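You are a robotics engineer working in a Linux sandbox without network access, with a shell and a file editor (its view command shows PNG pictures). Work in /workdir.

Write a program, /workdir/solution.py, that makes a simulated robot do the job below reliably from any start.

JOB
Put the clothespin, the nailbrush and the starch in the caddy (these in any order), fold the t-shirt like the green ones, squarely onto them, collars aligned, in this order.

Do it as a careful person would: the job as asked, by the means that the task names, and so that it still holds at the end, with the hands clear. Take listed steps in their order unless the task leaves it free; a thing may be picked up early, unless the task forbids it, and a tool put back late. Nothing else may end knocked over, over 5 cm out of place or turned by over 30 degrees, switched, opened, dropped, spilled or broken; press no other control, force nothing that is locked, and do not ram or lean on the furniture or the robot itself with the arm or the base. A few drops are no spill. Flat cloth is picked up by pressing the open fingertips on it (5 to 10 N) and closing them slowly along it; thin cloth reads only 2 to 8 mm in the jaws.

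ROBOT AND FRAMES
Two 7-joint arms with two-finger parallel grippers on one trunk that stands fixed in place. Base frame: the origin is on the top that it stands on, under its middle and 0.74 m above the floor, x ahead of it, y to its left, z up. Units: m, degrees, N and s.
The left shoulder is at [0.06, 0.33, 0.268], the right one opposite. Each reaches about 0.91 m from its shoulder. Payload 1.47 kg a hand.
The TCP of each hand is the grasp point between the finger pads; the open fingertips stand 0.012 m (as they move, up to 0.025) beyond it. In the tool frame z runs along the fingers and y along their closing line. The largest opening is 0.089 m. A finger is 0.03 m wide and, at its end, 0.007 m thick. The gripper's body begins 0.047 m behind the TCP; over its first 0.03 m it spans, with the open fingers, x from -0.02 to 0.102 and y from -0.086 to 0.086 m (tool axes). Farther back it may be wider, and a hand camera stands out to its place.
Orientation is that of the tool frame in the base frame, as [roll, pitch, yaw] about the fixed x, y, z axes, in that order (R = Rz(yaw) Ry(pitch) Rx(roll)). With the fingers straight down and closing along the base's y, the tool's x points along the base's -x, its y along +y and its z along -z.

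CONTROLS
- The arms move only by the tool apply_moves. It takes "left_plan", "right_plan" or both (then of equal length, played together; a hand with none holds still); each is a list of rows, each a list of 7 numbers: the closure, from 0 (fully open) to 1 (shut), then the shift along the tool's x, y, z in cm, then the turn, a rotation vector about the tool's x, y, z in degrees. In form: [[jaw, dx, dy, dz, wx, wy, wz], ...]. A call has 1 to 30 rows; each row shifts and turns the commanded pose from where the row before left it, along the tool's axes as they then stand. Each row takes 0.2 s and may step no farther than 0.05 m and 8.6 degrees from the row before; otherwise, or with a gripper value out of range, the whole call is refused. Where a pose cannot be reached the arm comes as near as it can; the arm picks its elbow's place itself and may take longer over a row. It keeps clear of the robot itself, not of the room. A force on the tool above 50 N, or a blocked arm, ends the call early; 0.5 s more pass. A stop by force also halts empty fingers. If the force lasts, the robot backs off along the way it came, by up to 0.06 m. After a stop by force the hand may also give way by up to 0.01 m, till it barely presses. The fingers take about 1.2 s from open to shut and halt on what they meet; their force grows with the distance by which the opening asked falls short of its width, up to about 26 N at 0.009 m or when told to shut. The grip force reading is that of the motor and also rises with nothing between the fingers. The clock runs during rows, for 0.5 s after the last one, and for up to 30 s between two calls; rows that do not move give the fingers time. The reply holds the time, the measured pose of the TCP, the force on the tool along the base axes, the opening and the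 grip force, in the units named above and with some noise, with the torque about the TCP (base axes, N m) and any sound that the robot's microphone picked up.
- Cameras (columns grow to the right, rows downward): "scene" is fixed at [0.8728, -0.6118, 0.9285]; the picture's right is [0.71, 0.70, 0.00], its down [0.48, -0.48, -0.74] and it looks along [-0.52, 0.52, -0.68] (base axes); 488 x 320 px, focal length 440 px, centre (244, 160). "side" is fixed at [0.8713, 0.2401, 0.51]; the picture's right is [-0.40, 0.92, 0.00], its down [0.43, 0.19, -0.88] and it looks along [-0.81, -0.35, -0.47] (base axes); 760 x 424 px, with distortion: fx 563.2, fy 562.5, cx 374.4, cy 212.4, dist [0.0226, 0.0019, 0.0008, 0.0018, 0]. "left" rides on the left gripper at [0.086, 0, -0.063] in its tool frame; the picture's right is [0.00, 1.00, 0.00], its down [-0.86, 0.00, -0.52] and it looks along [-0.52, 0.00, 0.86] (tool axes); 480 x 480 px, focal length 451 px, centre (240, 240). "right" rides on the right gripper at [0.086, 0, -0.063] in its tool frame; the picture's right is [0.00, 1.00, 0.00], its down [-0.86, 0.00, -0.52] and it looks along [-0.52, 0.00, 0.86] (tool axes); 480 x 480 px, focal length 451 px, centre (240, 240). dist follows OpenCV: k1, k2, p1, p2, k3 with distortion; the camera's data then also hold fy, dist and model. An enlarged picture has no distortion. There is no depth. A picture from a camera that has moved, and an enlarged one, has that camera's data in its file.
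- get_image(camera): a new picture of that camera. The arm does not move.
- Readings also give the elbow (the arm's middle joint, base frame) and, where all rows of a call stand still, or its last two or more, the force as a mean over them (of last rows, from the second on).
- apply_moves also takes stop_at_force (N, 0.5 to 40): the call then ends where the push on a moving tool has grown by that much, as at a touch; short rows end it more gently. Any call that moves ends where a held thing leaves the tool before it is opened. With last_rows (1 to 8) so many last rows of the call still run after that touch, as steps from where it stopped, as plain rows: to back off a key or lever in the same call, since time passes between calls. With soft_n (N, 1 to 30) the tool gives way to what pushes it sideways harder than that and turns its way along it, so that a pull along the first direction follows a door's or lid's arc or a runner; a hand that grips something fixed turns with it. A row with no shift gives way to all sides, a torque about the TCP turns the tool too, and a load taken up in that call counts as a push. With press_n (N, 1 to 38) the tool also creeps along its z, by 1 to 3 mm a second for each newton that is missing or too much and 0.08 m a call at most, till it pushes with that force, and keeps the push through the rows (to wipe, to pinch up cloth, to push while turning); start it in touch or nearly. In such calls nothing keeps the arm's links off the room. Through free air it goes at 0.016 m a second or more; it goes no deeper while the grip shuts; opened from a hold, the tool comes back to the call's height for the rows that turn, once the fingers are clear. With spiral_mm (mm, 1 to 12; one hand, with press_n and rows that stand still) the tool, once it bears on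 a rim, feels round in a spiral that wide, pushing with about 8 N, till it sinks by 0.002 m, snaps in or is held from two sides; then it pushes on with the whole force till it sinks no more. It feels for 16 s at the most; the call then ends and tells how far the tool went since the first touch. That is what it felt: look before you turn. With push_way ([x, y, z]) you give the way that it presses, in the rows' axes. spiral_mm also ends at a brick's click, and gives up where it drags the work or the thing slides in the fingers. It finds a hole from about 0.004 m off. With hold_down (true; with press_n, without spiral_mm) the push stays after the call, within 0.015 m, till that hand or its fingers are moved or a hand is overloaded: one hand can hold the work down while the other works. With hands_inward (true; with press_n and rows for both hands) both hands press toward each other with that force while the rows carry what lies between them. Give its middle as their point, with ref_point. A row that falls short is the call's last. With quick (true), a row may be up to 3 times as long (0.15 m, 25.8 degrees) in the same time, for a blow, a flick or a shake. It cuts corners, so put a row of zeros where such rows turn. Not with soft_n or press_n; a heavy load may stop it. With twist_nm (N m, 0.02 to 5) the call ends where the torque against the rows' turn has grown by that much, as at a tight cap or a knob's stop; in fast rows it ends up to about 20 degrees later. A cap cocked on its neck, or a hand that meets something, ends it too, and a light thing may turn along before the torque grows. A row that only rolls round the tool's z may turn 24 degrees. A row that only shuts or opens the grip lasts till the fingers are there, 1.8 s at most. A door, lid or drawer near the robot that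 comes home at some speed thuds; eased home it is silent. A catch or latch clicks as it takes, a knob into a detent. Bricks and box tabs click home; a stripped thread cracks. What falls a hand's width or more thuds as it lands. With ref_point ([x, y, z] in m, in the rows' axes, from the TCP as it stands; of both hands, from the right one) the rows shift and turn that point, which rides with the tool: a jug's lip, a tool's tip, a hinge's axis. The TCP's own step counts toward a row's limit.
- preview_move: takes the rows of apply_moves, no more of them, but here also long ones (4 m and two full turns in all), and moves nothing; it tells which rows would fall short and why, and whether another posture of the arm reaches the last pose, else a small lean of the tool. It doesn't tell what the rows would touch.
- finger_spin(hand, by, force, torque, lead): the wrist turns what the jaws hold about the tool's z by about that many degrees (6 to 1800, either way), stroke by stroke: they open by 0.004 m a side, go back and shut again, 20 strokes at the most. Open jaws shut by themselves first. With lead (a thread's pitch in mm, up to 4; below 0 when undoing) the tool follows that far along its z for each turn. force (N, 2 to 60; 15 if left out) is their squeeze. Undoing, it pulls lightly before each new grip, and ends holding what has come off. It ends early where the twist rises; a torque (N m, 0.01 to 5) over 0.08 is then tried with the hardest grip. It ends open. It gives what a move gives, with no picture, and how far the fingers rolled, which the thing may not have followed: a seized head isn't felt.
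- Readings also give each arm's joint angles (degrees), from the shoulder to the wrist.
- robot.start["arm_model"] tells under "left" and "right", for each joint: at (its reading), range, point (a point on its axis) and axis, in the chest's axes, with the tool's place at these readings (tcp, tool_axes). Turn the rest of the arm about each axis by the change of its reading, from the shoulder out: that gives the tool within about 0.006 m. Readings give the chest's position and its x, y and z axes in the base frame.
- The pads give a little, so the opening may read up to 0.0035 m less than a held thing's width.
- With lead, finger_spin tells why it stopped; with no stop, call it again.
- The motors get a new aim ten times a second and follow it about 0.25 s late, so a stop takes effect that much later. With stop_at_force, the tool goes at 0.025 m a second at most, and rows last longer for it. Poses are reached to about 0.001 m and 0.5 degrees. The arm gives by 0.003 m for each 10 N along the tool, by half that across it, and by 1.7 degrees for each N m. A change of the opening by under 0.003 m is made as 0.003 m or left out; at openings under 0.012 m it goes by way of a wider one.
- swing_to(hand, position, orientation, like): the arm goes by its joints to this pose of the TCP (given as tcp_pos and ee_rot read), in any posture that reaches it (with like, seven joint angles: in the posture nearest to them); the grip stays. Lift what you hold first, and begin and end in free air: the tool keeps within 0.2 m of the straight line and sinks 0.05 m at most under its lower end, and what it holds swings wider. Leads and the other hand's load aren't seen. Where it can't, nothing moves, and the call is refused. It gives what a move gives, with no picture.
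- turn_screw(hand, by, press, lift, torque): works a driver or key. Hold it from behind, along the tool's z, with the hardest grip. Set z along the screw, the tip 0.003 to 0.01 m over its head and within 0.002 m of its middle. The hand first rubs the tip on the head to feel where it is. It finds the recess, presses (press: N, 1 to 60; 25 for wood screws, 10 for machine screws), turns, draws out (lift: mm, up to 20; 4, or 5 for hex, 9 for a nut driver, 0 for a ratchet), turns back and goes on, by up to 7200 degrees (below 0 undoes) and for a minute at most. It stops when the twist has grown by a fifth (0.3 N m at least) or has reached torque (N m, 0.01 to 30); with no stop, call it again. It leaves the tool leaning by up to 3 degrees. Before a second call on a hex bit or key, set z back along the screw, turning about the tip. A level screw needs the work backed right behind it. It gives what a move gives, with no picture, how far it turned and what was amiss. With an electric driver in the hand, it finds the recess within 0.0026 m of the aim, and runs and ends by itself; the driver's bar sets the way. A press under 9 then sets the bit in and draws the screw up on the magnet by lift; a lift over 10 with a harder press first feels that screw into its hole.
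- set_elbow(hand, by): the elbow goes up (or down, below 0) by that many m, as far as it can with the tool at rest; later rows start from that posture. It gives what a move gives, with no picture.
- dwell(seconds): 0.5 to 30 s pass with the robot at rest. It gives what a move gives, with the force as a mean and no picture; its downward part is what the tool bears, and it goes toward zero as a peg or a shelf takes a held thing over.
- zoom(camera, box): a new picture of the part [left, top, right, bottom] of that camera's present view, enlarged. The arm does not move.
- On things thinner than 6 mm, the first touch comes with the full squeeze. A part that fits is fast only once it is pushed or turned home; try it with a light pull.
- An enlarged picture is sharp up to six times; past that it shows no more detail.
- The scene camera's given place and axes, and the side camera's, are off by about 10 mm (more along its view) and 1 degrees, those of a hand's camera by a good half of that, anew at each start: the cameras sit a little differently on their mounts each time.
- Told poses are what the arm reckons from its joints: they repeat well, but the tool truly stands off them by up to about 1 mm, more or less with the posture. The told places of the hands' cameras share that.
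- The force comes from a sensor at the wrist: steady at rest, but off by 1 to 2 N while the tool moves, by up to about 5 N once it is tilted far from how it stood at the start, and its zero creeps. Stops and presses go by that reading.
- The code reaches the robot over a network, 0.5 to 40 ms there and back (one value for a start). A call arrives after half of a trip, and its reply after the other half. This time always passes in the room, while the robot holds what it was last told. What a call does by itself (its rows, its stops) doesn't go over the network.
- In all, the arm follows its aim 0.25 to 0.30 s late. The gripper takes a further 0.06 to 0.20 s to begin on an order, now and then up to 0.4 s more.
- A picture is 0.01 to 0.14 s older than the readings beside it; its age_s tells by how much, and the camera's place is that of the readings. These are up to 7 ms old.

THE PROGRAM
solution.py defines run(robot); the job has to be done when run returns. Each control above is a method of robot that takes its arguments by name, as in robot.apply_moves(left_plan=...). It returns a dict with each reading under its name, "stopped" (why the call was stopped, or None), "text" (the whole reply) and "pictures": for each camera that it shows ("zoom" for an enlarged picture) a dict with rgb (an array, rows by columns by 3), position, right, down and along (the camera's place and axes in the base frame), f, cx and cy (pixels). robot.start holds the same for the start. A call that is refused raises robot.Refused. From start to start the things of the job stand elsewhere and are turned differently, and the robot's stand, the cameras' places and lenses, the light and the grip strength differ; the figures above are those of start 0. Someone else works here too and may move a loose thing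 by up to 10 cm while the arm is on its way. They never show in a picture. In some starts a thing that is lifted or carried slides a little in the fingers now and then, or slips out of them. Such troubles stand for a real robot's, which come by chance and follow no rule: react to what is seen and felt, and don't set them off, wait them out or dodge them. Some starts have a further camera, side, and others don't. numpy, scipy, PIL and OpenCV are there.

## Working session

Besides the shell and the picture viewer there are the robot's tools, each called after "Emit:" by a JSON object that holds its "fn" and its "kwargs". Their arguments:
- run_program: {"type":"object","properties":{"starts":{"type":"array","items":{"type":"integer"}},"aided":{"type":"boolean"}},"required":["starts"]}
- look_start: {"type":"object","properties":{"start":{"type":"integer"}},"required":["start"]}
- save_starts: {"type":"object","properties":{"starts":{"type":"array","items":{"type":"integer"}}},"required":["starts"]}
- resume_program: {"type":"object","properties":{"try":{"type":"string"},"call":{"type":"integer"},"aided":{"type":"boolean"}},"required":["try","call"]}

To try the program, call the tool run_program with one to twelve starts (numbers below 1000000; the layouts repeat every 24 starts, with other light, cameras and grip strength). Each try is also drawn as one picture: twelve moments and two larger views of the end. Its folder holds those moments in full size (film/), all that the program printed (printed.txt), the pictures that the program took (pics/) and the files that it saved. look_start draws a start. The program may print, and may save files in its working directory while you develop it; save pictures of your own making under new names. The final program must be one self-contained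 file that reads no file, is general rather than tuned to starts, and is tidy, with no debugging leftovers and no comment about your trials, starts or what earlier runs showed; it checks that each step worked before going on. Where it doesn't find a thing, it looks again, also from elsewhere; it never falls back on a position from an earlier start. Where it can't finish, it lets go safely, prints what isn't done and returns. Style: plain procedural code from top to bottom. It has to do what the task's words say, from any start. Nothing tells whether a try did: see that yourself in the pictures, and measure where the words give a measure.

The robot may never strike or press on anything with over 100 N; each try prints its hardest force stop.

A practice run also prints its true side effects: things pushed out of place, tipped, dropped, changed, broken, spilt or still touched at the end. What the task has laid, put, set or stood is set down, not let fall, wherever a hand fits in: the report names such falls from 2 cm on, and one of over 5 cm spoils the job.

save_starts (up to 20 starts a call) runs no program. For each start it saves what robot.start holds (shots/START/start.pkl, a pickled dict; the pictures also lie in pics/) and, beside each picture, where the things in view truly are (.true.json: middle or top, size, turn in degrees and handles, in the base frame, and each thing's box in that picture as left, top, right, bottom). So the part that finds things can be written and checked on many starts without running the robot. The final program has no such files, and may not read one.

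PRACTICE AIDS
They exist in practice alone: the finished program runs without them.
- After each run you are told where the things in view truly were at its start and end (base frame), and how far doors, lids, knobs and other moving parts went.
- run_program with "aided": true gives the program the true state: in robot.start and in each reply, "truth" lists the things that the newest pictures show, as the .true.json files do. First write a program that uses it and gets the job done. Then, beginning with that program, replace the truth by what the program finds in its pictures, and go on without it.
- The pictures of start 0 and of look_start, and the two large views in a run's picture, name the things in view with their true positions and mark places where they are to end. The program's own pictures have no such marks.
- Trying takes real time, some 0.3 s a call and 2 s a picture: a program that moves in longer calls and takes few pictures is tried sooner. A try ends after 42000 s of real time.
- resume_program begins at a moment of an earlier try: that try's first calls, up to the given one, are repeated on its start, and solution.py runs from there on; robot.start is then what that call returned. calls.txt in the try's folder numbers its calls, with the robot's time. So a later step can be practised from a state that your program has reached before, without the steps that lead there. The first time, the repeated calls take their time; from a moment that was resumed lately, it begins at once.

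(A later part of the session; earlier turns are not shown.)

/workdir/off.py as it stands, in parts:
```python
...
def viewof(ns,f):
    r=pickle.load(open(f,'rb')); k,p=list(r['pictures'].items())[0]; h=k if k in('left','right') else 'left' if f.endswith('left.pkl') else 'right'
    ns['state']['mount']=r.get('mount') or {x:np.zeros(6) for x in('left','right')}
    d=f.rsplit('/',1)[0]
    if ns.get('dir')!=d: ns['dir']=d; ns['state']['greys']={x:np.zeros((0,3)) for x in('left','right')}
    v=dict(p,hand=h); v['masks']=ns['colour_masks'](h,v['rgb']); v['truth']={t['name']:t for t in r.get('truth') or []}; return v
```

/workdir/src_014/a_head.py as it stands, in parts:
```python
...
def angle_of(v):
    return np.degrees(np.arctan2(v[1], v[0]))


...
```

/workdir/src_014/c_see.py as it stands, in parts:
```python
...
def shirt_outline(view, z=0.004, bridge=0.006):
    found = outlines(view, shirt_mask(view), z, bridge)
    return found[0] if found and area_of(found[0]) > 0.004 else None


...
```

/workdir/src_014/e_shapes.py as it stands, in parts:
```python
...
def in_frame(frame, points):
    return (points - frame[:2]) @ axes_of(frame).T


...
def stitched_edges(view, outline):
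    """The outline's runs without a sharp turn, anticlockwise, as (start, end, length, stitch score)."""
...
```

```bash
cd /workdir; cat src/d_items.py; cat tfirst.py off.py m13.py mock1.py
```

```text
# ---------------------------------------------------------------- the three things and the caddy

# Each thing's place in the caddy (along and across it), the side of it that the jaws span,
# and how far from its middle it is taken.
SLOTS = {
    "nailbrush": ((-0.027, -0.026), 0.030, 0.015),
    "clothespin": ((-0.024, 0.028), 0.022, 0.015),
    "starch": ((0.045, 0.0), 0.066, 0.0),
}
LOOKOUTS = [(0.38, -0.15), (0.38, -0.45), (0.42, 0.05)]
PILE_LOOKOUTS = [(0.33, 0.3), (0.25, 0.58), (-0.05, 0.58)]


def look_from(point):
    travel(RIGHT, eye_pose(RIGHT, point, 0.58, 270))
    return look(RIGHT)


def search(name, near, tries):
    """Look for a thing from above, first from the lookout nearest to a point, and at each try from elsewhere."""
    for point in sorted(LOOKOUTS, key=lambda lookout: distance(lookout, near)):
        found = find_thing(look_from(point + min(0.06, 0.03 * tries) * direction(110 * tries)), name, slack=0.016)
        if found:
            return found
    return None


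def slot_in(caddy, name):
    """The thing's place in the caddy and the hand's yaw there, with the camera away from the shoulder."""
    outward = caddy["axis"] * np.sign(caddy["axis"] @ (caddy["middle"] - SHOULDER[RIGHT]))
    along, across = SLOTS[name][0]
    point = caddy["middle"] + along * outward + across * left_of(outward)
    return point, wound(RIGHT, point, angle_of(-outward))


def grip_pose(name, middle, yaw, z, opening, tilt):
    point = middle - SLOTS[name][2] * direction(yaw)
    return pose_at(RIGHT, point, z + 0.015 * np.sin(np.radians(tilt)), yaw, opening, tilt * direction(yaw))


def holds(name):
    return opening_of(RIGHT) > SLOTS[name][1] - 0.012


def nudge(name, middle):
    """Draw a thing that leaves no room for the fingers away from the caddy, with the fingertips on its top."""
    top = changed(pose_now(RIGHT), opening=0)
    top[:3] = *middle, SIZE[name][2] + TIP
    move({RIGHT: changed(pose_now(RIGHT), 0.04)}, {RIGHT: changed(top, 0.06)})
    move({RIGHT: changed(top, 0.01)})
    move({RIGHT: changed(top, -0.006)}, stop_at_force=3)
    move({RIGHT: changed(pose_now(RIGHT), shift=0.03 * unit(middle - state["caddy"]["middle"]))}, step=0.008, press_n=3)


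def pick(name, thing, tilt):
    """Take the thing, looking at it again on the way down. True if it is in the hand."""
    span = SLOTS[name][1]
    wide = span + 0.02
    for z in (0.16, 0.06, 0.06, 0.06):
        yaw = angle_of(thing["axis"]) + (90 if name == "starch" else 0)
        yaw += half_turns(RIGHT, [(thing["middle"], yaw)])
        aim = thing["middle"]
        move({RIGHT: pose_at(RIGHT, aim, z, yaw, wide)}, step=0.12)
        thing = find_thing(look(RIGHT), name, slack=0.028)
        if thing is None:
            return False
        if z < 0.1 and distance(thing["middle"], aim) < 0.006:
            break
    yaw += (angle_of(thing["axis"]) + (90 if name == "starch" else 0) - yaw + 90) % 180 - 90
    log("pick", name, thing["middle"].round(4), round(angle_of(thing["axis"]), 1), truth(name))  # DEV
    low = grip_pose(name, thing["middle"], yaw, 0.003 if span < 0.05 else 0.0, wide, tilt)
    move({RIGHT: changed(low, 0.035)})
    if move({RIGHT: low}, stop_at_force=8):
        move({RIGHT: changed(low, opening=span - 0.005 if name == "starch" else 0)})
    else:
        nudge(name, thing["middle"])
    move({RIGHT: changed(pose_now(RIGHT), 0.1)})
    return state["opening"][RIGHT] < wide and holds(name)


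def set_in(name, caddy, tilt):
    """Lower the held thing into the caddy until it stands, and let go. True if it was set down there."""
    point, yaw = slot_in(caddy, name)
    shut = state["opening"][RIGHT]
    floor = 0.004 + (0.003 if SLOTS[name][1] < 0.05 else 0.0)
    for shift in ((0, 0), (0.01, 0), (-0.01, 0), (0, 0.01), (0, -0.01), None):
        aim = caddy["middle"] if shift is None else point + shift[0] * direction(yaw) + shift[1] * direction(yaw + 90)
        low = grip_pose(name, aim, yaw, floor - 0.001, shut, tilt)
        if tips_now(RIGHT)[2] > 0.08:
            move({RIGHT: changed(low, 0.1)})
        move({RIGHT: changed(low, 0.052)})
        if not holds(name):
            return False
        move({RIGHT: low}, stop_at_force=5)
        if pose_now(RIGHT)[2] < low[2] + 0.013 or shift is None:
            break
        move({RIGHT: changed(pose_now(RIGHT), 0.02)})
    here = changed(pose_now(RIGHT), opening=opening_of(RIGHT) + 0.008)
    move({RIGHT: here}, {RIGHT: here}, {RIGHT: changed(here, 0.1)})
    return True


def look_at_caddy(near=None):
    """Find the caddy again, and name the things that do not show in it."""
    for point in (state["caddy"]["middle"] if near is None else near, *LOOKOUTS):
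        view = look_from((max(point[0], 0.33), point[1]))
        caddy = find_thing(view, "caddy")
        if caddy:
            state["caddy"] = caddy
            inside = {name: sum(area_of(patch) for patch in outlines(view, view["masks"][name], 0.025, 0.008)
                                if depth_in(footprint(caddy, "caddy"), patch.mean(0)) > 0.008) for name in SLOTS}
            log("inside", {name: round(inside[name] / SIZE[name][0] / SIZE[name][1], 2) for name in SLOTS})  # DEV
            return [name for name in SLOTS if inside[name] < 0.15 * SIZE[name][0] * SIZE[name][1]]
    raise NotDone("the caddy is not to be seen")


def fill_caddy():
    """Put the things in one by one, each until it shows in the caddy or is gone from the table."""
    missing = look_at_caddy()
    for name in SLOTS:
        set_down = False
        for tries in itertools.count():
            thing = name in missing and search(name, state["caddy"]["middle"] + (0.1, 0), tries)
            if name not in missing or set_down and not thing:
                break
            if tries == 6:
                raise NotDone(f"the {name} is not in the caddy")
            tilt = 15 if distance(state["caddy"]["middle"], SHOULDER[RIGHT]) < 0.24 else 0
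            set_down = thing and pick(name, thing, tilt) and set_in(name, state["caddy"], tilt)
            missing = look_at_caddy()


def slide_caddy(target):
    """Take the caddy by the rim of a wall and slide it over the table to the target."""
    for _ in range(4):
        caddy = state["caddy"]
        shift = target - caddy["middle"]
        if np.linalg.norm(shift) < 0.012:
            return
        walls = [(caddy["middle"] + side * (size / 2 - 0.002) * axis, axis) for side in (1, -1)
                 for size, axis in zip(SIZE["caddy"], (caddy["axis"], left_of(caddy["axis"])))]
        point, across = max(walls, key=lambda wall: min(distance(wall[0] + k * shift, SHOULDER[RIGHT]) for k in (0, 1)))
        yaw = angle_of(across) + 90
        yaw += half_turns(RIGHT, [(point, yaw), (point + shift, yaw)])
        low = pinch_pose(RIGHT, point, 0.033, yaw, 0.03)
        travel(RIGHT, changed(low, 0.1))
        move({RIGHT: changed(low, 0.02)})
        if move({RIGHT: low}, stop_at_force=5):
            move({RIGHT: changed(low, opening=0)})
            move({RIGHT: changed(low, 0.001, 0, shift)}, step=0.015)
        here = changed(pose_now(RIGHT), opening=0.024)
        move({RIGHT: here}, {RIGHT: changed(here, 0.1)})
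        look_at_caddy(target)
        log("slid", target.round(3), state["caddy"]["middle"].round(3), truth("caddy"))  # DEV
    raise NotDone("the caddy does not slide to its place")


def look_at_pile(points):
    """Find the pile from above one of the points, and its frame from right above it."""
    for point in points:
        pile = find_thing(look_down(LEFT, point, 0.5), "pile", slack=0.035)
        if pile and distance(pile["middle"], point) > 0.04:
            pile = find_thing(look_down(LEFT, pile["middle"], 0.5), "pile", slack=0.035)
        if pile:
            state["pile"] = dict(pile, frame=folded_frame(pile["outline"]))
            log("pile", state["pile"]["frame"].round(3), pile["middle"].round(3), round(pile["misfit"], 3), truth("folded green t-shirt"))  # DEV
            return
    raise NotDone("the pile is not to be seen")


def survey():
    """Look over the table with both hand cameras, calibrate them, and find the caddy and the pile."""
    move({LEFT: eye_pose(LEFT, (0.38, 0.55), 0.58, 90), RIGHT: eye_pose(RIGHT, (0.38, -0.15), 0.58, 270)}, step=0.12)
    views = [look(LEFT), look(RIGHT)]
    move({LEFT: eye_pose(LEFT, (0.36, 0.15), 0.6, 90), RIGHT: eye_pose(RIGHT, (0.38, -0.45), 0.58, 270)}, step=0.12)
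    views += [look(LEFT), look(RIGHT)]
    heaps = [outline for outline in (shirt_outline(view, 0.02) for view in views) if outline is not None]
    heap = max(heaps, key=area_of).mean(0) if heaps else (0, 0)
    spots = {LEFT: np.array([max(heap[0], 0.33), max(heap[1], 0.1)]), RIGHT: np.array([0.38, min(heap[1] - 0.3, -0.2)])}
    for yaw in (90, 180, 270):
        move({hand: pose_at(hand, spot - 0.08 * direction(yaw), 0.26, wound(hand, spot, yaw), MAX_OPENING)
              for hand, spot in spots.items()}, step=0.12)
        views += [look(LEFT), look(RIGHT)]
    calibrate(views)
    state["table"] = table_outline(views[:4])
    caddies, piles = ([found for found in (find_thing(view, name, 0.035) for view in views[:4]) if found]
                      for name in ("caddy", "pile"))
    state["caddy"] = min(caddies, key=lambda found: found["misfit"], default=dict(middle=np.array(LOOKOUTS[0])))
    look_at_pile([pile["middle"] for pile in piles] + PILE_LOOKOUTS)
    park(LEFT)


from tends import *
ims=[];N=[]
for f in [f for p in sys.argv[1:] for d in sorted(glob.glob('runs/'+p)) for f in sorted(glob.glob(d+'/*_o0_left.pkl'))[:1]]:
    d=f.rsplit('/',1)[0]
    for g in sorted(glob.glob(d+'/0[1-4]_*left.pkl')): viewof(ns,g)
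    v=viewof(ns,f); o=shirt_outline(v); C=free_corners(v,o); R=np.array(v['truth']['yellow t-shirt']['own_corners'][3][:2]); c=np.array(v['truth']['yellow t-shirt']['centre'][:2])
    fr=np.append(c,angle_of(R-c)); E=cuff_edges(v,o); ends=[e for p in E for e in p]
    print(d[5:],round(fr[2]),[(tuple((in_frame(fr,a)*1000).round().astype(int).tolist()),round(inward_at(o,a)[1],2),round(.8*distance(a,SHOULDER[RIGHT]),2),int(any(distance(a,e)<.012 for e in ends))) for a in C[:3]])
    im,P=plan(v,c,.14,.14,1000)
    for k,a in enumerate(C[:3]): cv2.circle(im,P(a),6,[(0,0,255),(255,0,0),(0,0,0)][k],2)
    for a,b in E: cv2.line(im,P(a),P(b),(255,255,255),1)
    ims.append(im); N.append(d[5:])
mont(ims,'view/a.png',6,None,N)
# offline access to the program's functions
import pickle,glob,sys,numpy as np,cv2
def prog(*parts):
    ns={}; exec(''.join(open('/workdir/src/'+p).read() for p in parts),ns); ns['log']=lambda *a:None; return ns
def viewof(ns,f):
    r=pickle.load(open(f,'rb')); k,p=list(r['pictures'].items())[0]; h=k if k in('left','right') else 'left' if f.endswith('left.pkl') else 'right'
    ns['state']['mount']=r.get('mount') or {x:np.zeros(6) for x in('left','right')}
    d=f.rsplit('/',1)[0]
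    if ns.get('dir')!=d: ns['dir']=d; ns['state']['greys']={x:np.zeros((0,3)) for x in('left','right')}
    v=dict(p,hand=h); v['masks']=ns['colour_masks'](h,v['rgb']); v['truth']={t['name']:t for t in r.get('truth') or []}; return v
import sys; sys.path.insert(0,'/workdir')
from mock1 import *
PL=pickle.load(open('/workdir/places.pkl','rb'))
def hook(s):
    m=s.m; tag=m.state['tag']; W=m.state.get('work')
    def put(P,z=0.005): s.scene['yellow']=(np.array(P),z)
    s.T=[dict(name='yellow t-shirt',centre=[0,0,0],own_corners=[],neck=[0,0,0],lies_open=0,top_z=0)]
    if tag in('room','back') and 'work' in m.state and s.__dict__.get('slid')!=tag:
        s.slid=tag; s.scene['caddy']=(s.scene['caddy'][0]+s.shift*(1 if tag=='room' else -1),.042)
        for k in('starch','nailbrush','clothespin'): s.scene.pop(k,None)
    if tag=='ends0': put(m.placed(W,[(0.2,-0.1),(0.29,-0.1),(0.3,0.0),(0.26,0.07),(0.22,0.02)]))
    if tag=='o1': put(m.placed(W,[(0.03,-0.14),(0.03,0.14),(0.2,0.17),(0.335,0.155),(0.325,-0.155),(0.2,-0.17)]))
    if tag in('o2',): put(m.placed(W+[0.005,0,2],m.FLAT))
    tp=lambda P,lo:np.c_[P[:,0],np.clip(P[:,1],-lo*np.interp(P[:,0],[0,.24],[.066,.089]),np.interp(P[:,0],[0,.24],[.066,.089]))]; F=m.evenly(m.FLAT,.004)
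    if tag=='side1': put(m.placed(W+[0.005,0,2],tp(F,9)))
    if tag=='side2': put(m.placed(W+[0.005,0,2],tp(F,1)))
    if tag=='cross': put(m.placed(W+[0.005,0,2],np.clip(m.FLAT,(0.205,-.092),(1,.092))))
    if tag=='undo':
        s.u=s.__dict__.get('u',0)+1
        if s.u>1: put(m.placed(W,[(0.2,-0.1),(0.29,-0.1),(0.3,0.0),(0.26,0.07),(0.18,0.06)]))
    if tag in('lay','home','back'): put(s.scene['pile'][0],0.05)
Robot.set_elbow=lambda s,hand,by:dict(s.r,pictures={})
def swing(s,hand,position,orientation,like):
    s.r[hand+'_joint angles']=like; s.r[hand+'_tcp_pos']=position; s.r[hand+'_ee_rot']=orientation
    if abs(like[6])>170: s.warn('swingJ7',hand,(round(like[6]),np.round(position,2)))
    return s.apply_moves(**{hand+'_plan':[[1-s.m.state['opening'][hand]/0.089,0,0,0,0,0,0]]})
Robot.swing_to=swing
for k in map(int,sys.argv[1:]):
    m,r=load(k); r.n=k; r.hook=hook; m.calibrate=lambda v:0; P=PL[k%24]; m.MOCK=1
    m.table_outline=lambda v:np.array(P['table'],float); r.edge=P['table'][:,0].max()
    r.scene['pile']=(m.placed(P['pf'],m.FOLDED),.036)
    m.find_hem=lambda v,o:None if m.state['tag']=='o0' else tuple(m.placed(m.state['work'],[(0.325,-0.155),(0.335,0.155)]))
    m.fill_caddy=lambda:None; m.shows_print=lambda v:m.state['tag'] in('lay','back')
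    pr=m.plan_room
    def room():
        f,r.shift=pr(); return f,r.shift
    m.plan_room=room
    bp=m.next_push
    def push(*a):
        kd,p,sh=bp(*a); r.scene['pile']=(r.scene['pile'][0]+sh,.036); return kd,p,sh
    m.next_push=push
    print(k,flush=True); m.run(r); sys.stdout.flush(); os.system("grep -A12 Traceback log.txt | grep -v '^  \\[\\|swung' | tail -8; grep -E 'NOTDONE|^room|^fault|^corner' log.txt | cut -c1-60 | tr '\n' '|'; echo")
# kinematic mock with a drawn scene and a capsule model
import pickle,sys,os,numpy as np,cv2,importlib.util,traceback
from scipy.spatial.transform import Rotation as Rot
SH={'left':np.array([0.06,0.33,0.268]),'right':np.array([0.06,-0.33,0.268])}
def caps(h,p,R):
    z=R.apply([0,0,1]); fl=p-0.247*z; f=fl-SH[h]; u=f-(f@z)*z; w=fl-0.076*u/np.linalg.norm(u); d=w-SH[h]; D=np.linalg.norm(d)
    e=np.arcsin(d[2]/D)+np.arccos(np.clip((D*D-0.0346)/(0.595*D),-1,1)); r=d[:2]/np.linalg.norm(d[:2]); el=SH[h]+0.298*np.r_[r*np.cos(e),np.sin(e)]
    cam=p+R.apply([0.08,0,-0.075]); y=R.apply([0,0.03,0])
    return D,el,[('base',SH[h]*[1,1,0],SH[h],0.06),('upper',SH[h],el,0.055),('fore',el,w,0.047),('wrist',w,fl,0.047),('hand',fl-0.03*z,p-0.15*z,0.045),('grip',p-0.08*z+y,p-0.08*z-y,0.035),('cam',cam,cam-0.02*z,0.025),('finger',p-0.04*z,p+0.015*z,0.015)]
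def seg(a,b,c,d):
    t=np.linspace(0,1,12)[:,None]; return np.linalg.norm((a+(b-a)*t)[:,None]-(c+(d-c)*t)[None],axis=2).min()
def gap(A,B):
    return min((seg(a[1],a[2],b[1],b[2])-a[3]-b[3],a[0],b[0]) for a in A for b in B)
MASTC=[('mast',np.array([-0.03,0,0]),np.array([-0.03,0,0.09]),0.065),('pole',np.array([-0.04,0,0.09]),np.array([-0.06,0,0.8]),0.02)]
COL=dict(yellow=(205,170,45),pile=(55,125,65),caddy=(190,60,45),starch=(55,85,170),nailbrush=(170,130,85),clothespin=(225,135,160),sun=(240,90,45))
def rectp(c,yaw,a,b):
    u=np.array([np.cos(np.radians(yaw)),np.sin(np.radians(yaw))]); v=np.array([-u[1],u[0]])
    return np.array([c[:2]+i*a/2*u+j*b/2*v for i,j in((1,1),(1,-1),(-1,-1),(-1,1))])
class Robot:
    class Refused(Exception): pass
    def __init__(s,n):
        s.start=pickle.load(open(f'/workdir/shots/{n%24 if n%24<20 else 0}/start.pkl','rb')); s.L=pickle.load(open('/workdir/layouts.pkl','rb'))[n%24]
        s.r={k:v for k,v in s.start.items() if k not in('pictures','arm_model')}; s.t=0; s.T=[]; s.note=''; s.hook=lambda r:None
        g=lambda k,d:s.L.get(k,d); c=g('caddy',dict(centre=[.285,-.185],yaw=90)); p=g('folded green t-shirt',dict(centre=[.39,.6],yaw=75))
        s.scene={'caddy':(rectp(np.array(c['centre']),c['yaw'],.135,.15),.042),'pile':(rectp(np.array(p['centre']),p['yaw'],.189,.225),.036)}
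        for k in('starch','nailbrush','clothespin'): t=s.L[k]; s.scene[k]=(rectp(np.array(t['centre']),t['yaw'],*t['size'][:2]),t['size'][2]/2)
        s.scene['yellow']=(np.array(s.L['yellow t-shirt']['centre'][:2])+np.array([[.05,-.105],[.09,0],[.06,.08],[-.02,.1],[-.09,.08],[-.04,-.07]]),.01)
        s.edge=0.5; s.warned=set()
    def warn(s,*a):
        k=(s.m.state.get('tag'),)+a[:-1]
        if k not in s.warned: s.warned.add(k); print('  WARN',*k,a[-1])
    def apply_moves(s,**kw):
        hs=[h for h in SH if h+'_plan' in kw]; n=len(kw[hs[0]+'_plan']); assert 1<=n<=30 and all(len(kw[h+'_plan'])==n for h in hs); f=3 if kw.get('quick') else 1
        P={h:(np.array(s.r[h+'_tcp_pos']),Rot.from_euler('xyz',s.r[h+'_ee_rot'],degrees=True)) for h in SH}; worst=(1,)
        for i in range(n):
            for h in hs:
                r=kw[h+'_plan'][i]; p,R=P[h]; q=s.r[h+'_joint angles']=list(s.r[h+'_joint angles'])
                assert 0<=r[0]<=1 and np.linalg.norm(r[1:4])<=5*f and np.linalg.norm(r[4:])<=8.6*f,r
                def azyaw(p,R):
                    z=R.apply([0,0,1]); l=Rot.align_vectors([z],[[0,0,-1]])[0]; x=(l.inv()*R).apply([-1,0,0]); w=p-0.247*z*0
                    return np.degrees(np.arctan2(x[1],x[0])-np.arctan2(w[1]-SH[h][1],w[0]-0.06))
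                a=azyaw(p,R); p=p+R.apply(r[1:4])/100; R=R*Rot.from_rotvec(r[4:],degrees=True); P[h]=p,R
                q[6]+=((azyaw(p,R)-a+180)%360-180)*(1 if h=='left' else -1)
                if abs(q[6])>168: s.warn('J7',h,(round(q[6]),p.round(2)))
                s.r[h+'_opening']=max(0.089*(1-r[0]),0.02 if s.m.state.get('tag')=='items' else 0.004)
            C={h:caps(h,*P[h]) for h in SH}
            for h in hs:
                if C[h][0]>0.632 or C[h][0]<0.115: s.warn('D',h,(round(C[h][0],3),P[h][0].round(2)))
                if C[h][1][0]<(-0.15 if h=='left' else -0.135): s.warn('elbow',h,(C[h][1].round(2),P[h][0].round(2)))
                g=min(gap(C[h][2][3:],MASTC),gap(C[h][2][4:],C[h][2][:1]))
                if g[0]<0.015: s.warn('near',h,g[1],g[2],(round(g[0],3),P[h][0].round(2)))
            worst=min(worst,gap(C['left'][2],C['right'][2])+(P['left'][0].round(2).tolist(),P['right'][0].round(2).tolist()))
        if worst[0]<0.03: s.warn('arms',worst[1],worst[2],(round(worst[0],3),worst[3:]))
        for h in hs: s.r[h+'_tcp_pos']=P[h][0].tolist(); s.r[h+'_ee_rot']=P[h][1].as_euler('xyz',degrees=True).tolist()
        d=P['left'][0]-P['right'][0]; F=max(0,np.linalg.norm(d)-0.34)*60*d/np.linalg.norm(d); s.r['left_ft_force']=(-F).round(1).tolist(); s.r['right_ft_force']=F.round(1).tolist()
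        s.t+=0.5+0.2*n; s.r['time_s']=round(s.t,1); s.r['stopped']=None; s.r['text']=''
        return dict(s.r,pictures={})
    def get_image(s,camera):
        s.hook(s); h=camera; R=Rot.from_euler('xyz',s.r[h+'_ee_rot'],degrees=True); c=s.r[h+'_tcp_pos']+R.apply([0.086,0,-0.063]); k=np.radians(31)
        A=R.apply([[0,1,0],[-np.cos(k),0,-np.sin(k)],[-np.sin(k),0,np.cos(k)]]); im=np.zeros((480,480,3),'u1'); im[:]=(160,85,75)
        v,u=np.mgrid[:480,:480]; d=np.dstack([(u-239.5)/451,(v-239.5)/451,0*u+1])@A; xy=c[:2]+d[...,:2]*c[2]/np.maximum(-d[...,2:],1e-3)
        im[(xy[...,0]<s.edge)&(xy[...,0]>s.edge-.7)&(xy[...,1]>-.6)&(xy[...,1]<.8)]=(122,144,160)
        for k,(poly,z) in s.scene.items():
            d=(np.c_[poly,np.full(len(poly),z)]-c)@A.T
            if d[:,2].min()>0.01: cv2.fillPoly(im,[np.int32((d[:,:2]/d[:,2:]*451+239.5)*16)],COL[k.rstrip('0123456789')],cv2.LINE_AA,4)
        return dict(pictures={h:dict(rgb=im,position=c,right=A[0],down=A[1],along=A[2],f=451.,cx=240.,cy=240.)},truth=s.T)
    def zoom(s,camera,box): return dict(pictures={},truth=s.T)
    def preview_move(s,**kw): return dict(text='fine')
    def dwell(s,seconds): s.t+=seconds; return dict(s.r,pictures={},truth=s.T)
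def load(k,path='/workdir/solution.py'):
    d=f'/tmp/m_start{k}'; os.system(f'rm -rf {d}'); os.makedirs(d); os.chdir(d)
    sp=importlib.util.spec_from_file_location('sol',path); m=importlib.util.module_from_spec(sp); sp.loader.exec_module(m)
    r=Robot(k); r.m=m; return m,r
```

```bash
cd /workdir; cat tends.py; python3 tfirst.py '01[234]_*' '009_*' 2>&1 | cut -c1-200
```

```text
#!/usr/bin/env python3
# tends.py cols 'glob of ends pics' : tail picture (with truth + pinch) and the overview after it
import sys,re
from off import *
from mont import mont
ns=prog('a_head.py','b_move.py','c_see.py','e_shapes.py'); globals().update(ns)
def plan(v,m,hx,hy,S,z=.006):
    X,Y=np.arange(hx,-hx,-1/S),np.arange(hy,-hy,-1/S)
    G=m+np.dstack(np.meshgrid(X,Y,indexing='ij')).reshape(-1,2); c,ax=camera(v); r=(np.c_[G,np.full(len(G),z)]-c)@ax; px=np.float32(r[:,:2]/r[:,2:]*v['f']+239.5).reshape(len(X),len(Y),2)
    im=cv2.remap(v['rgb'],px,None,cv2.INTER_CUBIC)[...,::-1].copy(); P=lambda p:(int((m[1]+hy-p[1])*S),int((m[0]+hx-p[0])*S))
    t=v['truth'].get('yellow t-shirt')
    for k,p in enumerate(t['own_corners'] if t else []): cv2.putText(im,'rlLR'[k],(P(p)[0]-4,P(p)[1]+4),0,.45,(255,0,255),2)
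    return im,P
if __name__=='__main__':
  ims=[];N=[]
  for f in [f for p in sys.argv[2:] for f in sorted(glob.glob('runs/'+p+'.pkl'))]:
    d=f.rsplit('/',1)[0]; L=open(d+'/log.txt').read(); fs=sorted(glob.glob(d+'/*.pkl'))
    for g in sorted(glob.glob(d+'/0[1-4]_*left.pkl')): viewof(ns,g)
    work=np.array(re.search(r'room \[(.*?)\]',L).group(1).split(),float)
    k=[g for g in fs if '_ends' in g].index(f); tip=np.array(re.findall(r'tail \[(.*?)\]',L)[k].split(),float)
    a,P=plan(viewof(ns,f),placed(work,(0.25,0.03)),.14,.14,700); cv2.circle(a,P(tip),6,(0,0,255),2)
    b,P=plan(viewof(ns,fs[fs.index(f)+1]),placed(work,(0.2,0)),.25,.25,392)
    ims.append(np.hstack([a[:196,:196],b[:196,:196]])); N.append(f.split('start')[1][:-9]+' '+re.findall(r'span (.*)',L)[k][:5])
  mont(ims,'view/a.png',int(sys.argv[1]),None,N)
012_start101 -7 [((105, -72), 0.33, 0.4, 1), ((-105, 3), 0.37, 0.41, 1), ((-96, 63), 0.42, 0.45, 1)]
012_start126 -2 [((106, -69), 0.33, 0.51, 1), ((-99, -5), 0.34, 0.49, 0), ((23, -118), 0.39, 0.44, 0)]
012_start151 -15 [((102, -72), 0.34, 0.47, 1), ((16, -119), 0.4, 0.42, 0), ((-102, -5), 0.35, 0.5, 0)]
012_start177 -34 [((105, -76), 0.32, 0.27, 1), ((-101, 56), 0.37, 0.35, 1), ((3, 107), 0.37, 0.39, 1)]
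012_start204 -2 [((105, -72), 0.32, 0.34, 1), ((-105, 53), 0.38, 0.36, 1), ((-5, 107), 0.38, 0.42, 1)]
012_start231 -8 [((105, -70), 0.33, 0.43, 1), ((11, -120), 0.41, 0.36, 0), ((-104, -1), 0.36, 0.43, 0)]
012_start256 -8 [((102, -74), 0.34, 0.37, 1), ((16, -121), 0.41, 0.31, 0), ((-35, -96), 0.42, 0.33, 0)]
012_start285 -7 [((104, -69), 0.32, 0.43, 1), ((12, -118), 0.39, 0.36, 0), ((-104, 0), 0.34, 0.41, 0)]
012_start289 8 [((102, -73), 0.33, 0.4, 1), ((-105, 1), 0.35, 0.38, 0), ((16, -120), 0.41, 0.33, 0)]
012_start312 -20 [((106, -75), 0.33, 0.35, 1), ((-103, 49), 0.39, 0.44, 1), ((-2, 106), 0.39, 0.48, 1)]
012_start50 13 [((105, -71), 0.32, 0.5, 1), ((-101, -3), 0.33, 0.44, 0), ((18, -118), 0.39, 0.42, 0)]
012_start75 3 [((105, -75), 0.33, 0.24, 1), ((-25, -114), 0.38, 0.13, 0), ((-101, -5), 0.39, 0.14, 0)]
013_start107 -14 [((103, -70), 0.35, 0.47, 1), ((16, -118), 0.4, 0.42, 0), ((-104, -1), 0.35, 0.51, 0)]
013_start133 -31 [((103, -72), 0.36, 0.41, 1), ((20, -120), 0.41, 0.38, 0), ((-32, -98), 0.42, 0.41, 0)]
013_start158 -33 [((103, -72), 0.33, 0.42, 1), ((24, -118), 0.41, 0.39, 0), ((108, 33), 0.33, 0.5, 0)]
013_start185 -24 [((104, -73), 0.34, 0.46, 1), ((23, -121), 0.4, 0.41, 0), ((-10, -113), 0.44, 0.42, 0)]
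013_start210 10 [((105, -69), 0.33, 0.54, 1), ((-101, -4), 0.33, 0.48, 0), ((20, -117), 0.38, 0.47, 0)]
013_start235 18 [((-94, 37), 0.09, 0.38, 0), ((-106, 8), 0.22, 0.35, 0), ((107, -67), 0.36, 0.37, 1)]
013_start28 9 [((104, -70), 0.33, 0.46, 1), ((-104, -3), 0.35, 0.42, 0), ((20, -118), 0.39, 0.39, 0)]
013_start286 -1 [((105, -68), 0.33, 0.43, 1), ((-100, -3), 0.36, 0.41, 0), ((23, -117), 0.41, 0.36, 0)]
013_start311 -26 [((104, -72), 0.34, 0.38, 1), ((16, -120), 0.41, 0.33, 0), ((-26, -99), 0.41, 0.35, 0)]
013_start356 -24 [((104, -75), 0.33, 0.44, 1), ((19, -122), 0.4, 0.38, 0), ((-100, -7), 0.33, 0.46, 0)]
013_start56 1 [((105, -68), 0.32, 0.44, 1), ((22, -117), 0.39, 0.37, 0), ((-99, -4), 0.36, 0.42, 0)]
013_start82 3 [((106, -69), 0.32, 0.52, 1), ((-100, -6), 0.34, 0.49, 0), ((19, -118), 0.39, 0.45, 0)]
014_start581 -7 [((104, -72), 0.33, 0.4, 1), ((12, -122), 0.4, 0.33, 0), ((-105, -4), 0.34, 0.4, 0)]
014_start592 -8 [((104, -71), 0.34, 0.37, 1), ((10, -121), 0.41, 0.31, 0), ((-33, -97), 0.42, 0.33, 0)]
014_start599 -26 [((104, -73), 0.33, 0.38, 1), ((17, -120), 0.41, 0.33, 0), ((-11, -113), 0.43, 0.33, 0)]
014_start603 3 [((-105, -7), 0.37, 0.14, 1), ((105, -80), 0.32, 0.24, 1), ((15, -131), 0.42, 0.16, 1)]
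014_start609 -34 [((104, -77), 0.32, 0.27, 1), ((23, -124), 0.41, 0.21, 1), ((-104, 56), 0.37, 0.35, 1)]
014_start621 -7 [((104, -72), 0.33, 0.43, 1), ((-102, -3), 0.35, 0.41, 0), ((10, -120), 0.41, 0.36, 0)]
014_start624 -20 [((104, -75), 0.33, 0.35, 1), ((-104, 48), 0.41, 0.44, 1), ((16, -123), 0.41, 0.3, 0)]
014_start636 -2 [((14, -124), 0.41, 0.26, 1), ((105, -74), 0.33, 0.33, 1), ((-104, 52), 0.38, 0.36, 1)]
014_start638 -33 [((103, -71), 0.33, 0.42, 1), ((24, -118), 0.42, 0.39, 0), ((108, 32), 0.34, 0.5, 0)]
014_start655 -15 [((103, -72), 0.35, 0.47, 1), ((18, -118), 0.4, 0.42, 0), ((-11, -108), 0.43, 0.42, 0)]
014_start659 -14 [((104, -70), 0.34, 0.48, 1), ((16, -119), 0.4, 0.42, 0), ((32, -115), 0.43, 0.43, 0)]
014_start668 -24 [((104, -72), 0.34, 0.44, 1), ((22, -119), 0.41, 0.38, 0), ((-101, -6), 0.35, 0.46, 0)]
009_start308 -24 [((104, -72), 0.33, 0.44, 1), ((17, -121), 0.4, 0.38, 0), ((-103, -3), 0.34, 0.46, 0)]
009_start314 12 [((106, -73), 0.31, 0.5, 1), ((-101, -4), 0.33, 0.44, 0), ((25, -119), 0.4, 0.42, 0)]
009_start348 -1 [((104, -76), 0.31, 0.33, 1), ((-105, 50), 0.39, 0.35, 1), ((-96, 63), 0.43, 0.37, 1)]
009_start360 -20 [((105, -75), 0.31, 0.35, 1), ((-102, 57), 0.38, 0.44, 1), ((24, -121), 0.41, 0.3, 0)]
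009_start399 -8 [((103, -69), 0.34, 0.43, 1), ((14, -119), 0.4, 0.36, 0), ((-104, -1), 0.36, 0.43, 0)]
009_start425 -24 [((104, -71), 0.33, 0.46, 1), ((18, -120), 0.4, 0.41, 0), ((-102, -6), 0.35, 0.51, 0)]
009_start441 -34 [((106, -76), 0.32, 0.27, 1), ((-103, 55), 0.37, 0.35, 1), ((24, -125), 0.41, 0.21, 0)]
009_start478 -1 [((106, -70), 0.33, 0.43, 1), ((-98, -3), 0.35, 0.41, 0), ((23, -118), 0.41, 0.36, 0)]
009_start491 -14 [((104, -68), 0.35, 0.48, 1), ((20, -118), 0.39, 0.42, 0), ((-100, -5), 0.36, 0.5, 0)]
009_start508 9 [((105, -73), 0.34, 0.46, 1), ((-100, -7), 0.34, 0.42, 0), ((26, -120), 0.4, 0.39, 0)]
009_start549 -7 [((105, -71), 0.32, 0.43, 1), ((-104, 3), 0.36, 0.41, 0), ((23, -119), 0.41, 0.36, 0)]
009_start575 -26 [((101, -72), 0.33, 0.38, 1), ((16, -120), 0.41, 0.33, 0), ((-7, -117), 0.43, 0.33, 0)]
```

```bash
cd /workdir; cat > tfirst2.py <<'E'
from tends import *
for f in [f for p in sys.argv[1:] for d in sorted(glob.glob('runs/'+p)) for f in sorted(glob.glob(d+'/*_o0_left.pkl'))[:1]]:
    d=f.rsplit('/',1)[0]
    for g in sorted(glob.glob(d+'/0[1-4]_*left.pkl')): viewof(ns,g)
    v=viewof(ns,f); o=shirt_outline(v); R=np.array(v['truth']['yellow t-shirt']['own_corners'][3][:2]); c=np.array(v['truth']['yellow t-shirt']['centre'][:2])
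    fr=np.append(c,angle_of(R-c)); E=[e for e in stitched_edges(v,o) if e[2]<.125 and e[3]>.02]
    q=lambda a:tuple((in_frame(fr,a)*1000).round().astype(int).tolist())
    print(d[5:],[(q(a),q(b),int(l*1000),round(float(s),3)) for a,b,l,s in sorted(E,key=lambda e:-e[3])])
E
python3 tfirst2.py '01[34]_*' '012_start1*' | cut -c1-230; python3 tfirst.py '014_*' >/dev/null
```

```text
013_start107 [((103, -69), (95, 9), 81, 0.075)]
013_start133 [((103, -72), (96, 7), 81, 0.058)]
013_start158 [((103, -71), (96, 7), 80, 0.069)]
013_start185 [((104, -71), (96, 7), 81, 0.089)]
013_start210 [((104, -69), (96, 10), 83, 0.065)]
013_start235 [((106, -68), (98, 6), 77, 0.064)]
013_start28 [((103, -70), (96, 10), 83, 0.072)]
013_start286 [((104, -69), (96, 9), 80, 0.078)]
013_start311 [((104, -71), (97, 7), 81, 0.08)]
013_start356 [((104, -73), (96, 4), 81, 0.07)]
013_start56 [((104, -68), (96, 11), 82, 0.094)]
013_start82 [((105, -69), (96, 10), 82, 0.09)]
014_start581 [((103, -72), (95, 6), 81, 0.057), ((-6, 107), (-97, 62), 104, 0.028)]
014_start592 [((102, -72), (95, 5), 80, 0.073)]
014_start599 [((103, -73), (95, 6), 82, 0.092), ((17, -120), (103, -73), 101, 0.024)]
014_start603 [((31, -124), (104, -79), 89, 0.068), ((104, -79), (96, 4), 86, 0.054), ((13, -131), (104, -79), 108, 0.049), ((-96, 60), (-104, -6), 72, 0.039)]
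014_start609 [((103, -76), (95, 5), 84, 0.099), ((-3, 105), (-104, 54), 117, 0.08), ((23, -123), (103, -76), 96, 0.038)]
014_start621 [((103, -71), (94, 6), 81, 0.076)]
014_start624 [((104, -74), (97, 7), 83, 0.087), ((-2, 107), (-93, 64), 102, 0.068), ((-2, 107), (-103, 50), 120, 0.055)]
014_start636 [((-1, 106), (-92, 65), 102, 0.081), ((103, -74), (95, 6), 83, 0.075), ((-1, 106), (-104, 51), 121, 0.072), ((13, -123), (103, -74), 106, 0.036)]
014_start638 [((103, -71), (96, 7), 80, 0.077)]
014_start655 [((104, -70), (99, 8), 81, 0.081)]
014_start659 [((103, -69), (96, 9), 81, 0.086)]
014_start668 [((103, -72), (95, 7), 81, 0.067)]
012_start101 [((105, -71), (98, 8), 82, 0.069), ((-94, 64), (-100, -4), 74, 0.055)]
012_start126 [((105, -70), (98, 8), 81, 0.069)]
012_start151 [((102, -72), (95, 7), 81, 0.076)]
012_start177 [((104, -75), (97, 5), 83, 0.069), ((1, 107), (-101, 55), 118, 0.063)]
```

View /workdir/view/a.png

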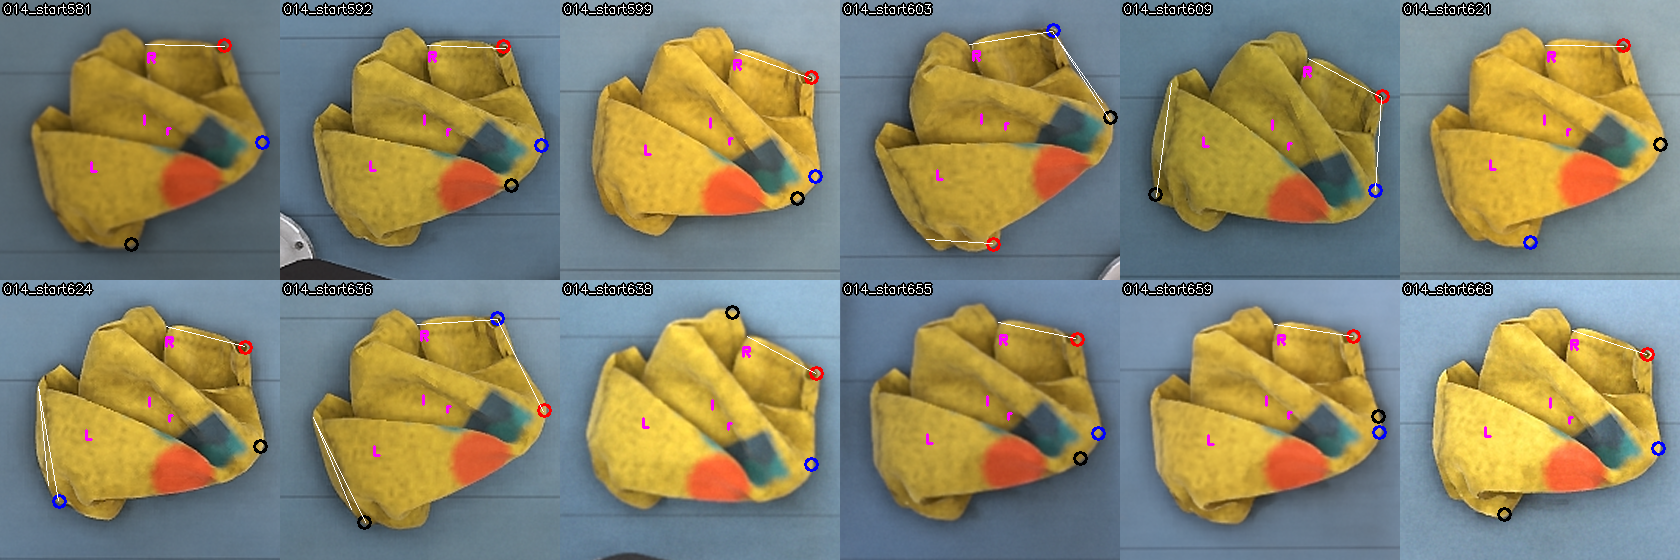

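```bash
cd /workdir; for d in runs/013_* runs/014_*; do echo "$d $(head -1 $d/log.txt | cut -c1-110)"; grep -E '^(bundle|lay|result|fault)' $d/log.txt | cut -c1-150 | paste -sd' ' | sed 's/ bundle/\n   bundle/g; s/^/   /'; done
```

```text
runs/013_start107 4 {'limit': 4800, 'redo': False, 'hem': 0.078, 'inset': 0.013, 'jaws': 0.046, 'gather': 0.035}
   
runs/013_start133 5 {'limit': 4800, 'redo': False, 'hem': 0.086, 'inset': 0.013, 'jaws': 0.046, 'gather': 0.035}
   bundle 0.225 0.188 0.869 lay [0.287 0.025 0.846] 0.221 [ 0.449  0.317 10.822] result [[-0.003, -0.004], [0.009, 0.011]] fill 0.877 neck [0.23  0.001] out [np.float64(0.01), np.float64(0.002)] fault None result [[0.003, 0.003], [0.004, 0.002]] fill 0.884 neck [ 0.226 -0.011] out [np.float64(0.006), np.float64(0.004)]
runs/013_start158 6 {'limit': 4800, 'redo': False, 'hem': 0.078, 'inset': 0.009, 'jaws': 0.038, 'gather': 0.03}
   bundle 0.219 0.181 0.909 lay [0.286 0.018 1.   ] 0.218 [ 0.477  0.293 -0.557] result [[-0.008, 0.006], [0.014, 0.001]] fill 0.884 neck [ 0.236 -0.006] out [np.float64(0.007), np.float64(0.006)] fault None result [[0.004, 0.004], [0.003, 0.004]] fill 0.794 neck [ 0.225 -0.004] out [np.float64(0.007), np.float64(0.012)]
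runs/013_start185 7 {'limit': 4800, 'redo': False, 'hem': 0.086, 'inset': 0.009, 'jaws': 0.038, 'gather': 0.03}
   bundle 0.221 0.181 0.886 lay [0.284 0.037 5.899] 0.219 [ 0.483  0.331 -6.78 ] result [[-0.009, 0.008], [0.011, 0.001]] fill 0.771 neck False out [np.float64(0.018), np.float64(0.026)] fault it is not square result [[0.003, 0.003], [0.003, 0.004]] fill 0.774 neck False out [np.float64(0.01), np.float64(0.015)]
runs/013_start210 8 {'limit': 4800, 'redo': False, 'hem': 0.078, 'inset': 0.013, 'jaws': 0.046, 'gather': 0.035}
   bundle 0.229 0.177 0.912 lay [ 0.28   0.043 -0.464] 0.228 [ 0.475  0.323 -5.267] result [[-0.001, 0.008], [0.016, -0.005]] fill 0.871 neck False out [np.float64(0.005), np.float64(0.01)] fault its collar is not in the middle result [[0.007, 0.001], [0.007, 0.002]] fill 0.881 neck [0.23  0.003] out [np.float64(0.007), np.float64(0.006)]
runs/013_start235 9 {'limit': 4800, 'redo': False, 'hem': 0.086, 'inset': 0.013, 'jaws': 0.046, 'gather': 0.035}
   
runs/013_start28 1 {'limit': 4800, 'redo': False, 'hem': 0.086, 'inset': 0.013, 'jaws': 0.046, 'gather': 0.035}
   bundle 0.229 0.18 0.905 lay [0.28  0.023 2.709] 0.227 [0.469 0.308 0.108] result [[-0.003, 0.003], [0.017, 0.008]] fill 0.875 neck [0.237 0.003] out [np.float64(0.007), np.float64(0.003)] fault None result [[0.007, 0.004], [0.007, 0.006]] fill 0.882 neck [ 0.229 -0.003] out [np.float64(0.002), np.float64(0.005)]
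runs/013_start286 11 {'limit': 4800, 'redo': False, 'hem': 0.086, 'inset': 0.009, 'jaws': 0.038, 'gather': 0.03}
   bundle 0.218 0.18 0.904 lay [0.286 0.009 1.998] 0.217 [ 0.461  0.339 18.677] result [[-0.008, 0.01], [0.011, -0.001]] fill 0.873 neck [ 0.233 -0.01 ] out [np.float64(0.003), np.float64(0.007)] fault None result [[0.004, 0.002], [0.004, 0.002]] fill 0.791 neck [0.223 0.001] out [np.float64(0.01), np.float64(0.002)]
runs/013_start311 0 {'limit': 4800, 'redo': False, 'hem': 0.078, 'inset': 0.013, 'jaws': 0.046, 'gather': 0.035}
   bundle 0.226 0.186 0.899
runs/013_start356 2 {'limit': 4800, 'redo': False, 'hem': 0.078, 'inset': 0.009, 'jaws': 0.038, 'gather': 0.03}
   
runs/013_start56 2 {'limit': 4800, 'redo': False, 'hem': 0.078, 'inset': 0.009, 'jaws': 0.038, 'gather': 0.03}
   bundle 0.223 0.173 0.905 lay [0.283 0.023 2.825] 0.222 [ 0.463  0.344 14.946] result [[-0.005, 0.006], [0.017, 0.001]] fill 0.743 neck [ 0.239 -0.009] out [np.float64(0.016), np.float64(0.024)] fault it is not square result [[0.006, 0.004], [0.006, 0.004]] fill 0.749 neck [ 0.229 -0.007] out [np.float64(0.011), np.float64(0.019)]
runs/013_start82 3 {'limit': 4800, 'redo': False, 'hem': 0.086, 'inset': 0.009, 'jaws': 0.038, 'gather': 0.03}
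   bundle 0.222 0.186 0.896 lay [0.283 0.021 2.318] 0.221 [0.451 0.32  9.931] result [[-0.003, 0.012], [0.016, 0.009]] fill 0.842 neck [ 0.237 -0.017] out [np.float64(0.01), np.float64(0.011)] fault None result [[0.006, 0.011], [0.006, 0.01]] fill 0.856 neck [ 0.229 -0.013] out [np.float64(0.012), np.float64(0.006)]
runs/014_start581 0 {'limit': 13500, 'redo': True, 'keep': True}
   bundle 0.215 0.172 0.91 lay [0.292 0.031 4.821] 0.214 [0.476 0.334 8.873] result [[-0.008, 0.004], [0.011, -0.008]] fill 0.878 neck [ 0.23  -0.016] out [0.004, 0.009] fault None
   bundle 0.207 0.165 0.916
runs/014_start592 0 {'limit': 13500, 'redo': True, 'keep': True}
   bundle 0.445 0.162 0.88
   bundle 0.445 0.162 0.882
   bundle 0.219 0.185 0.824 lay [ 0.282 -0.01   5.626] 0.218 [ 0.448  0.331 22.034] result [[-0.001, 0.026], [0.007, -0.005]] fill 0.789 neck [0.226 0.004] out [0.009, 0.02] fault the t-shirt's edges are off the pile's
   bundle 0.209 0.172 0.913 lay [2.890e-01 2.000e-03 2.133e+00] 0.207 [ 0.457  0.32  17.447] result [[-0.006, -0.011], [-0.02, -0.0]] fill 0.844 neck [0.202 0.012] out [0.012, 0.003] fault the t-shirt's edges are off the pile's result [[-0.008, 0.003], [-0.017, -0.014]] fill 0.848 neck [ 0.205 -0.004] out [0.011, 0.002]
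runs/014_start599 0 {'limit': 13500, 'redo': True, 'keep': True}
   bundle 0.222 0.192 0.891 lay [0.29  0.008 1.065] 0.22 [0.461 0.284 2.311] result [[-0.005, 0.008], [0.014, 0.001]] fill 0.887 neck [ 0.234 -0.01 ] out [0.002, 0.004] fault None
runs/014_start603 1 {'limit': 13500, 'redo': True, 'keep': True}
   
runs/014_start609 1 {'limit': 13500, 'redo': True, 'keep': True}
   bundle 0.209 0.178 0.898 lay [ 0.289 -0.016  3.669] 0.209 [  0.465   0.27  -18.662] result [[-0.004, 0.008], [0.005, -0.006]] fill 0.868 neck [ 0.219 -0.048] out [0.003, 0.012] fault the t-shirt's collar is not in the middle
runs/014_start621 1 {'limit': 13500, 'redo': True, 'keep': True}
   bundle 0.212 0.18 0.885 lay [ 3.470e-01 -4.000e-03  4.327e+00] 0.211 [ 0.449  0.304 11.064] result [[-0.001, 0.0], [0.004, -0.001]] fill 0.885 neck [ 0.227 -0.004] out [0.004, 0.008] fault None
runs/014_start624 2 {'limit': 13500, 'redo': True, 'keep': True}
   bundle 0.219 0.182 0.903 lay [0.284 0.012 3.221] 0.218 [0.446 0.283 0.175] result [[-0.005, -0.003], [0.006, 0.004]] fill 0.867 neck [0.225 0.006] out [0.01, 0.003] fault None
runs/014_start636 2 {'limit': 13500, 'redo': True, 'keep': True}
   
runs/014_start638 2 {'limit': 13500, 'redo': True, 'keep': True}
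   bundle 0.205 0.185 0.876 lay [0.314 0.027 0.566] 0.197 [ 0.464  0.306 -0.604] result [[-0.006, -0.002], [-0.026, 0.0]] fill 0.816 neck [0.196 0.002] out [0.006, 0.009] fault the t-shirt's edges are off the pile's
   bundle 0.22 0.177 0.901 lay [0.287 0.02  2.568] 0.218 [ 0.459  0.297 -1.686] result [[-0.009, 0.008], [0.007, -0.006]] fill 0.888 neck [0.225 0.022] out [0.003, 0.008] fault the t-shirt's collar is not in the middle result [[-0.002, 0.001], [-0.003, 0.001]] fill 0.901 neck [0.218 0.032] out [0.006, 0.008]
runs/014_start655 3 {'limit': 13500, 'redo': False, 'keep': True, 'bias': -1.3}
   bundle 0.21 0.183 0.863 lay [0.316 0.024 3.485] 0.199 [0.456 0.295 0.022] result [[-0.01, 0.008], [0.009, -0.007]] fill 0.817 neck [ 0.22  -0.002] out [0.003, 0.014] fault None result [[-0.004, -0.001], [-0.003, -0.002]] fill 0.854 neck [0.213 0.016] out [0.008, 0.003]
runs/014_start659 3 {'limit': 13500, 'redo': False, 'keep': True, 'bias': -1.3}
   bundle 0.213 0.176 0.884 lay [0.303 0.041 2.557] 0.204 [ 0.472  0.326 -8.461] result [[-0.005, -0.002], [-0.02, -0.013]] fill 0.85 neck [ 0.203 -0.002] out [0.003, 0.005] fault the t-shirt's edges are off the pile's result [[-0.007, -0.006], [-0.017, -0.008]] fill 0.848 neck [0.206 0.   ] out [0.004, 0.005]
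runs/014_start668 3 {'limit': 13500, 'redo': False, 'keep': True, 'bias': -1.3}
   bundle 0.217 0.196 0.87 lay [0.352 0.009 3.335] 0.211 [ 0.448  0.304 -6.892] result [[-0.009, 0.016], [-0.002, -0.004]] fill 0.871 neck [0.216 0.026] out [0.002, 0.014] fault the t-shirt's collar is not in the middle result [[-0.005, 0.005], [-0.007, 0.006]] fill 0.883 neck [0.212 0.038] out [0.003, 0.011]
```

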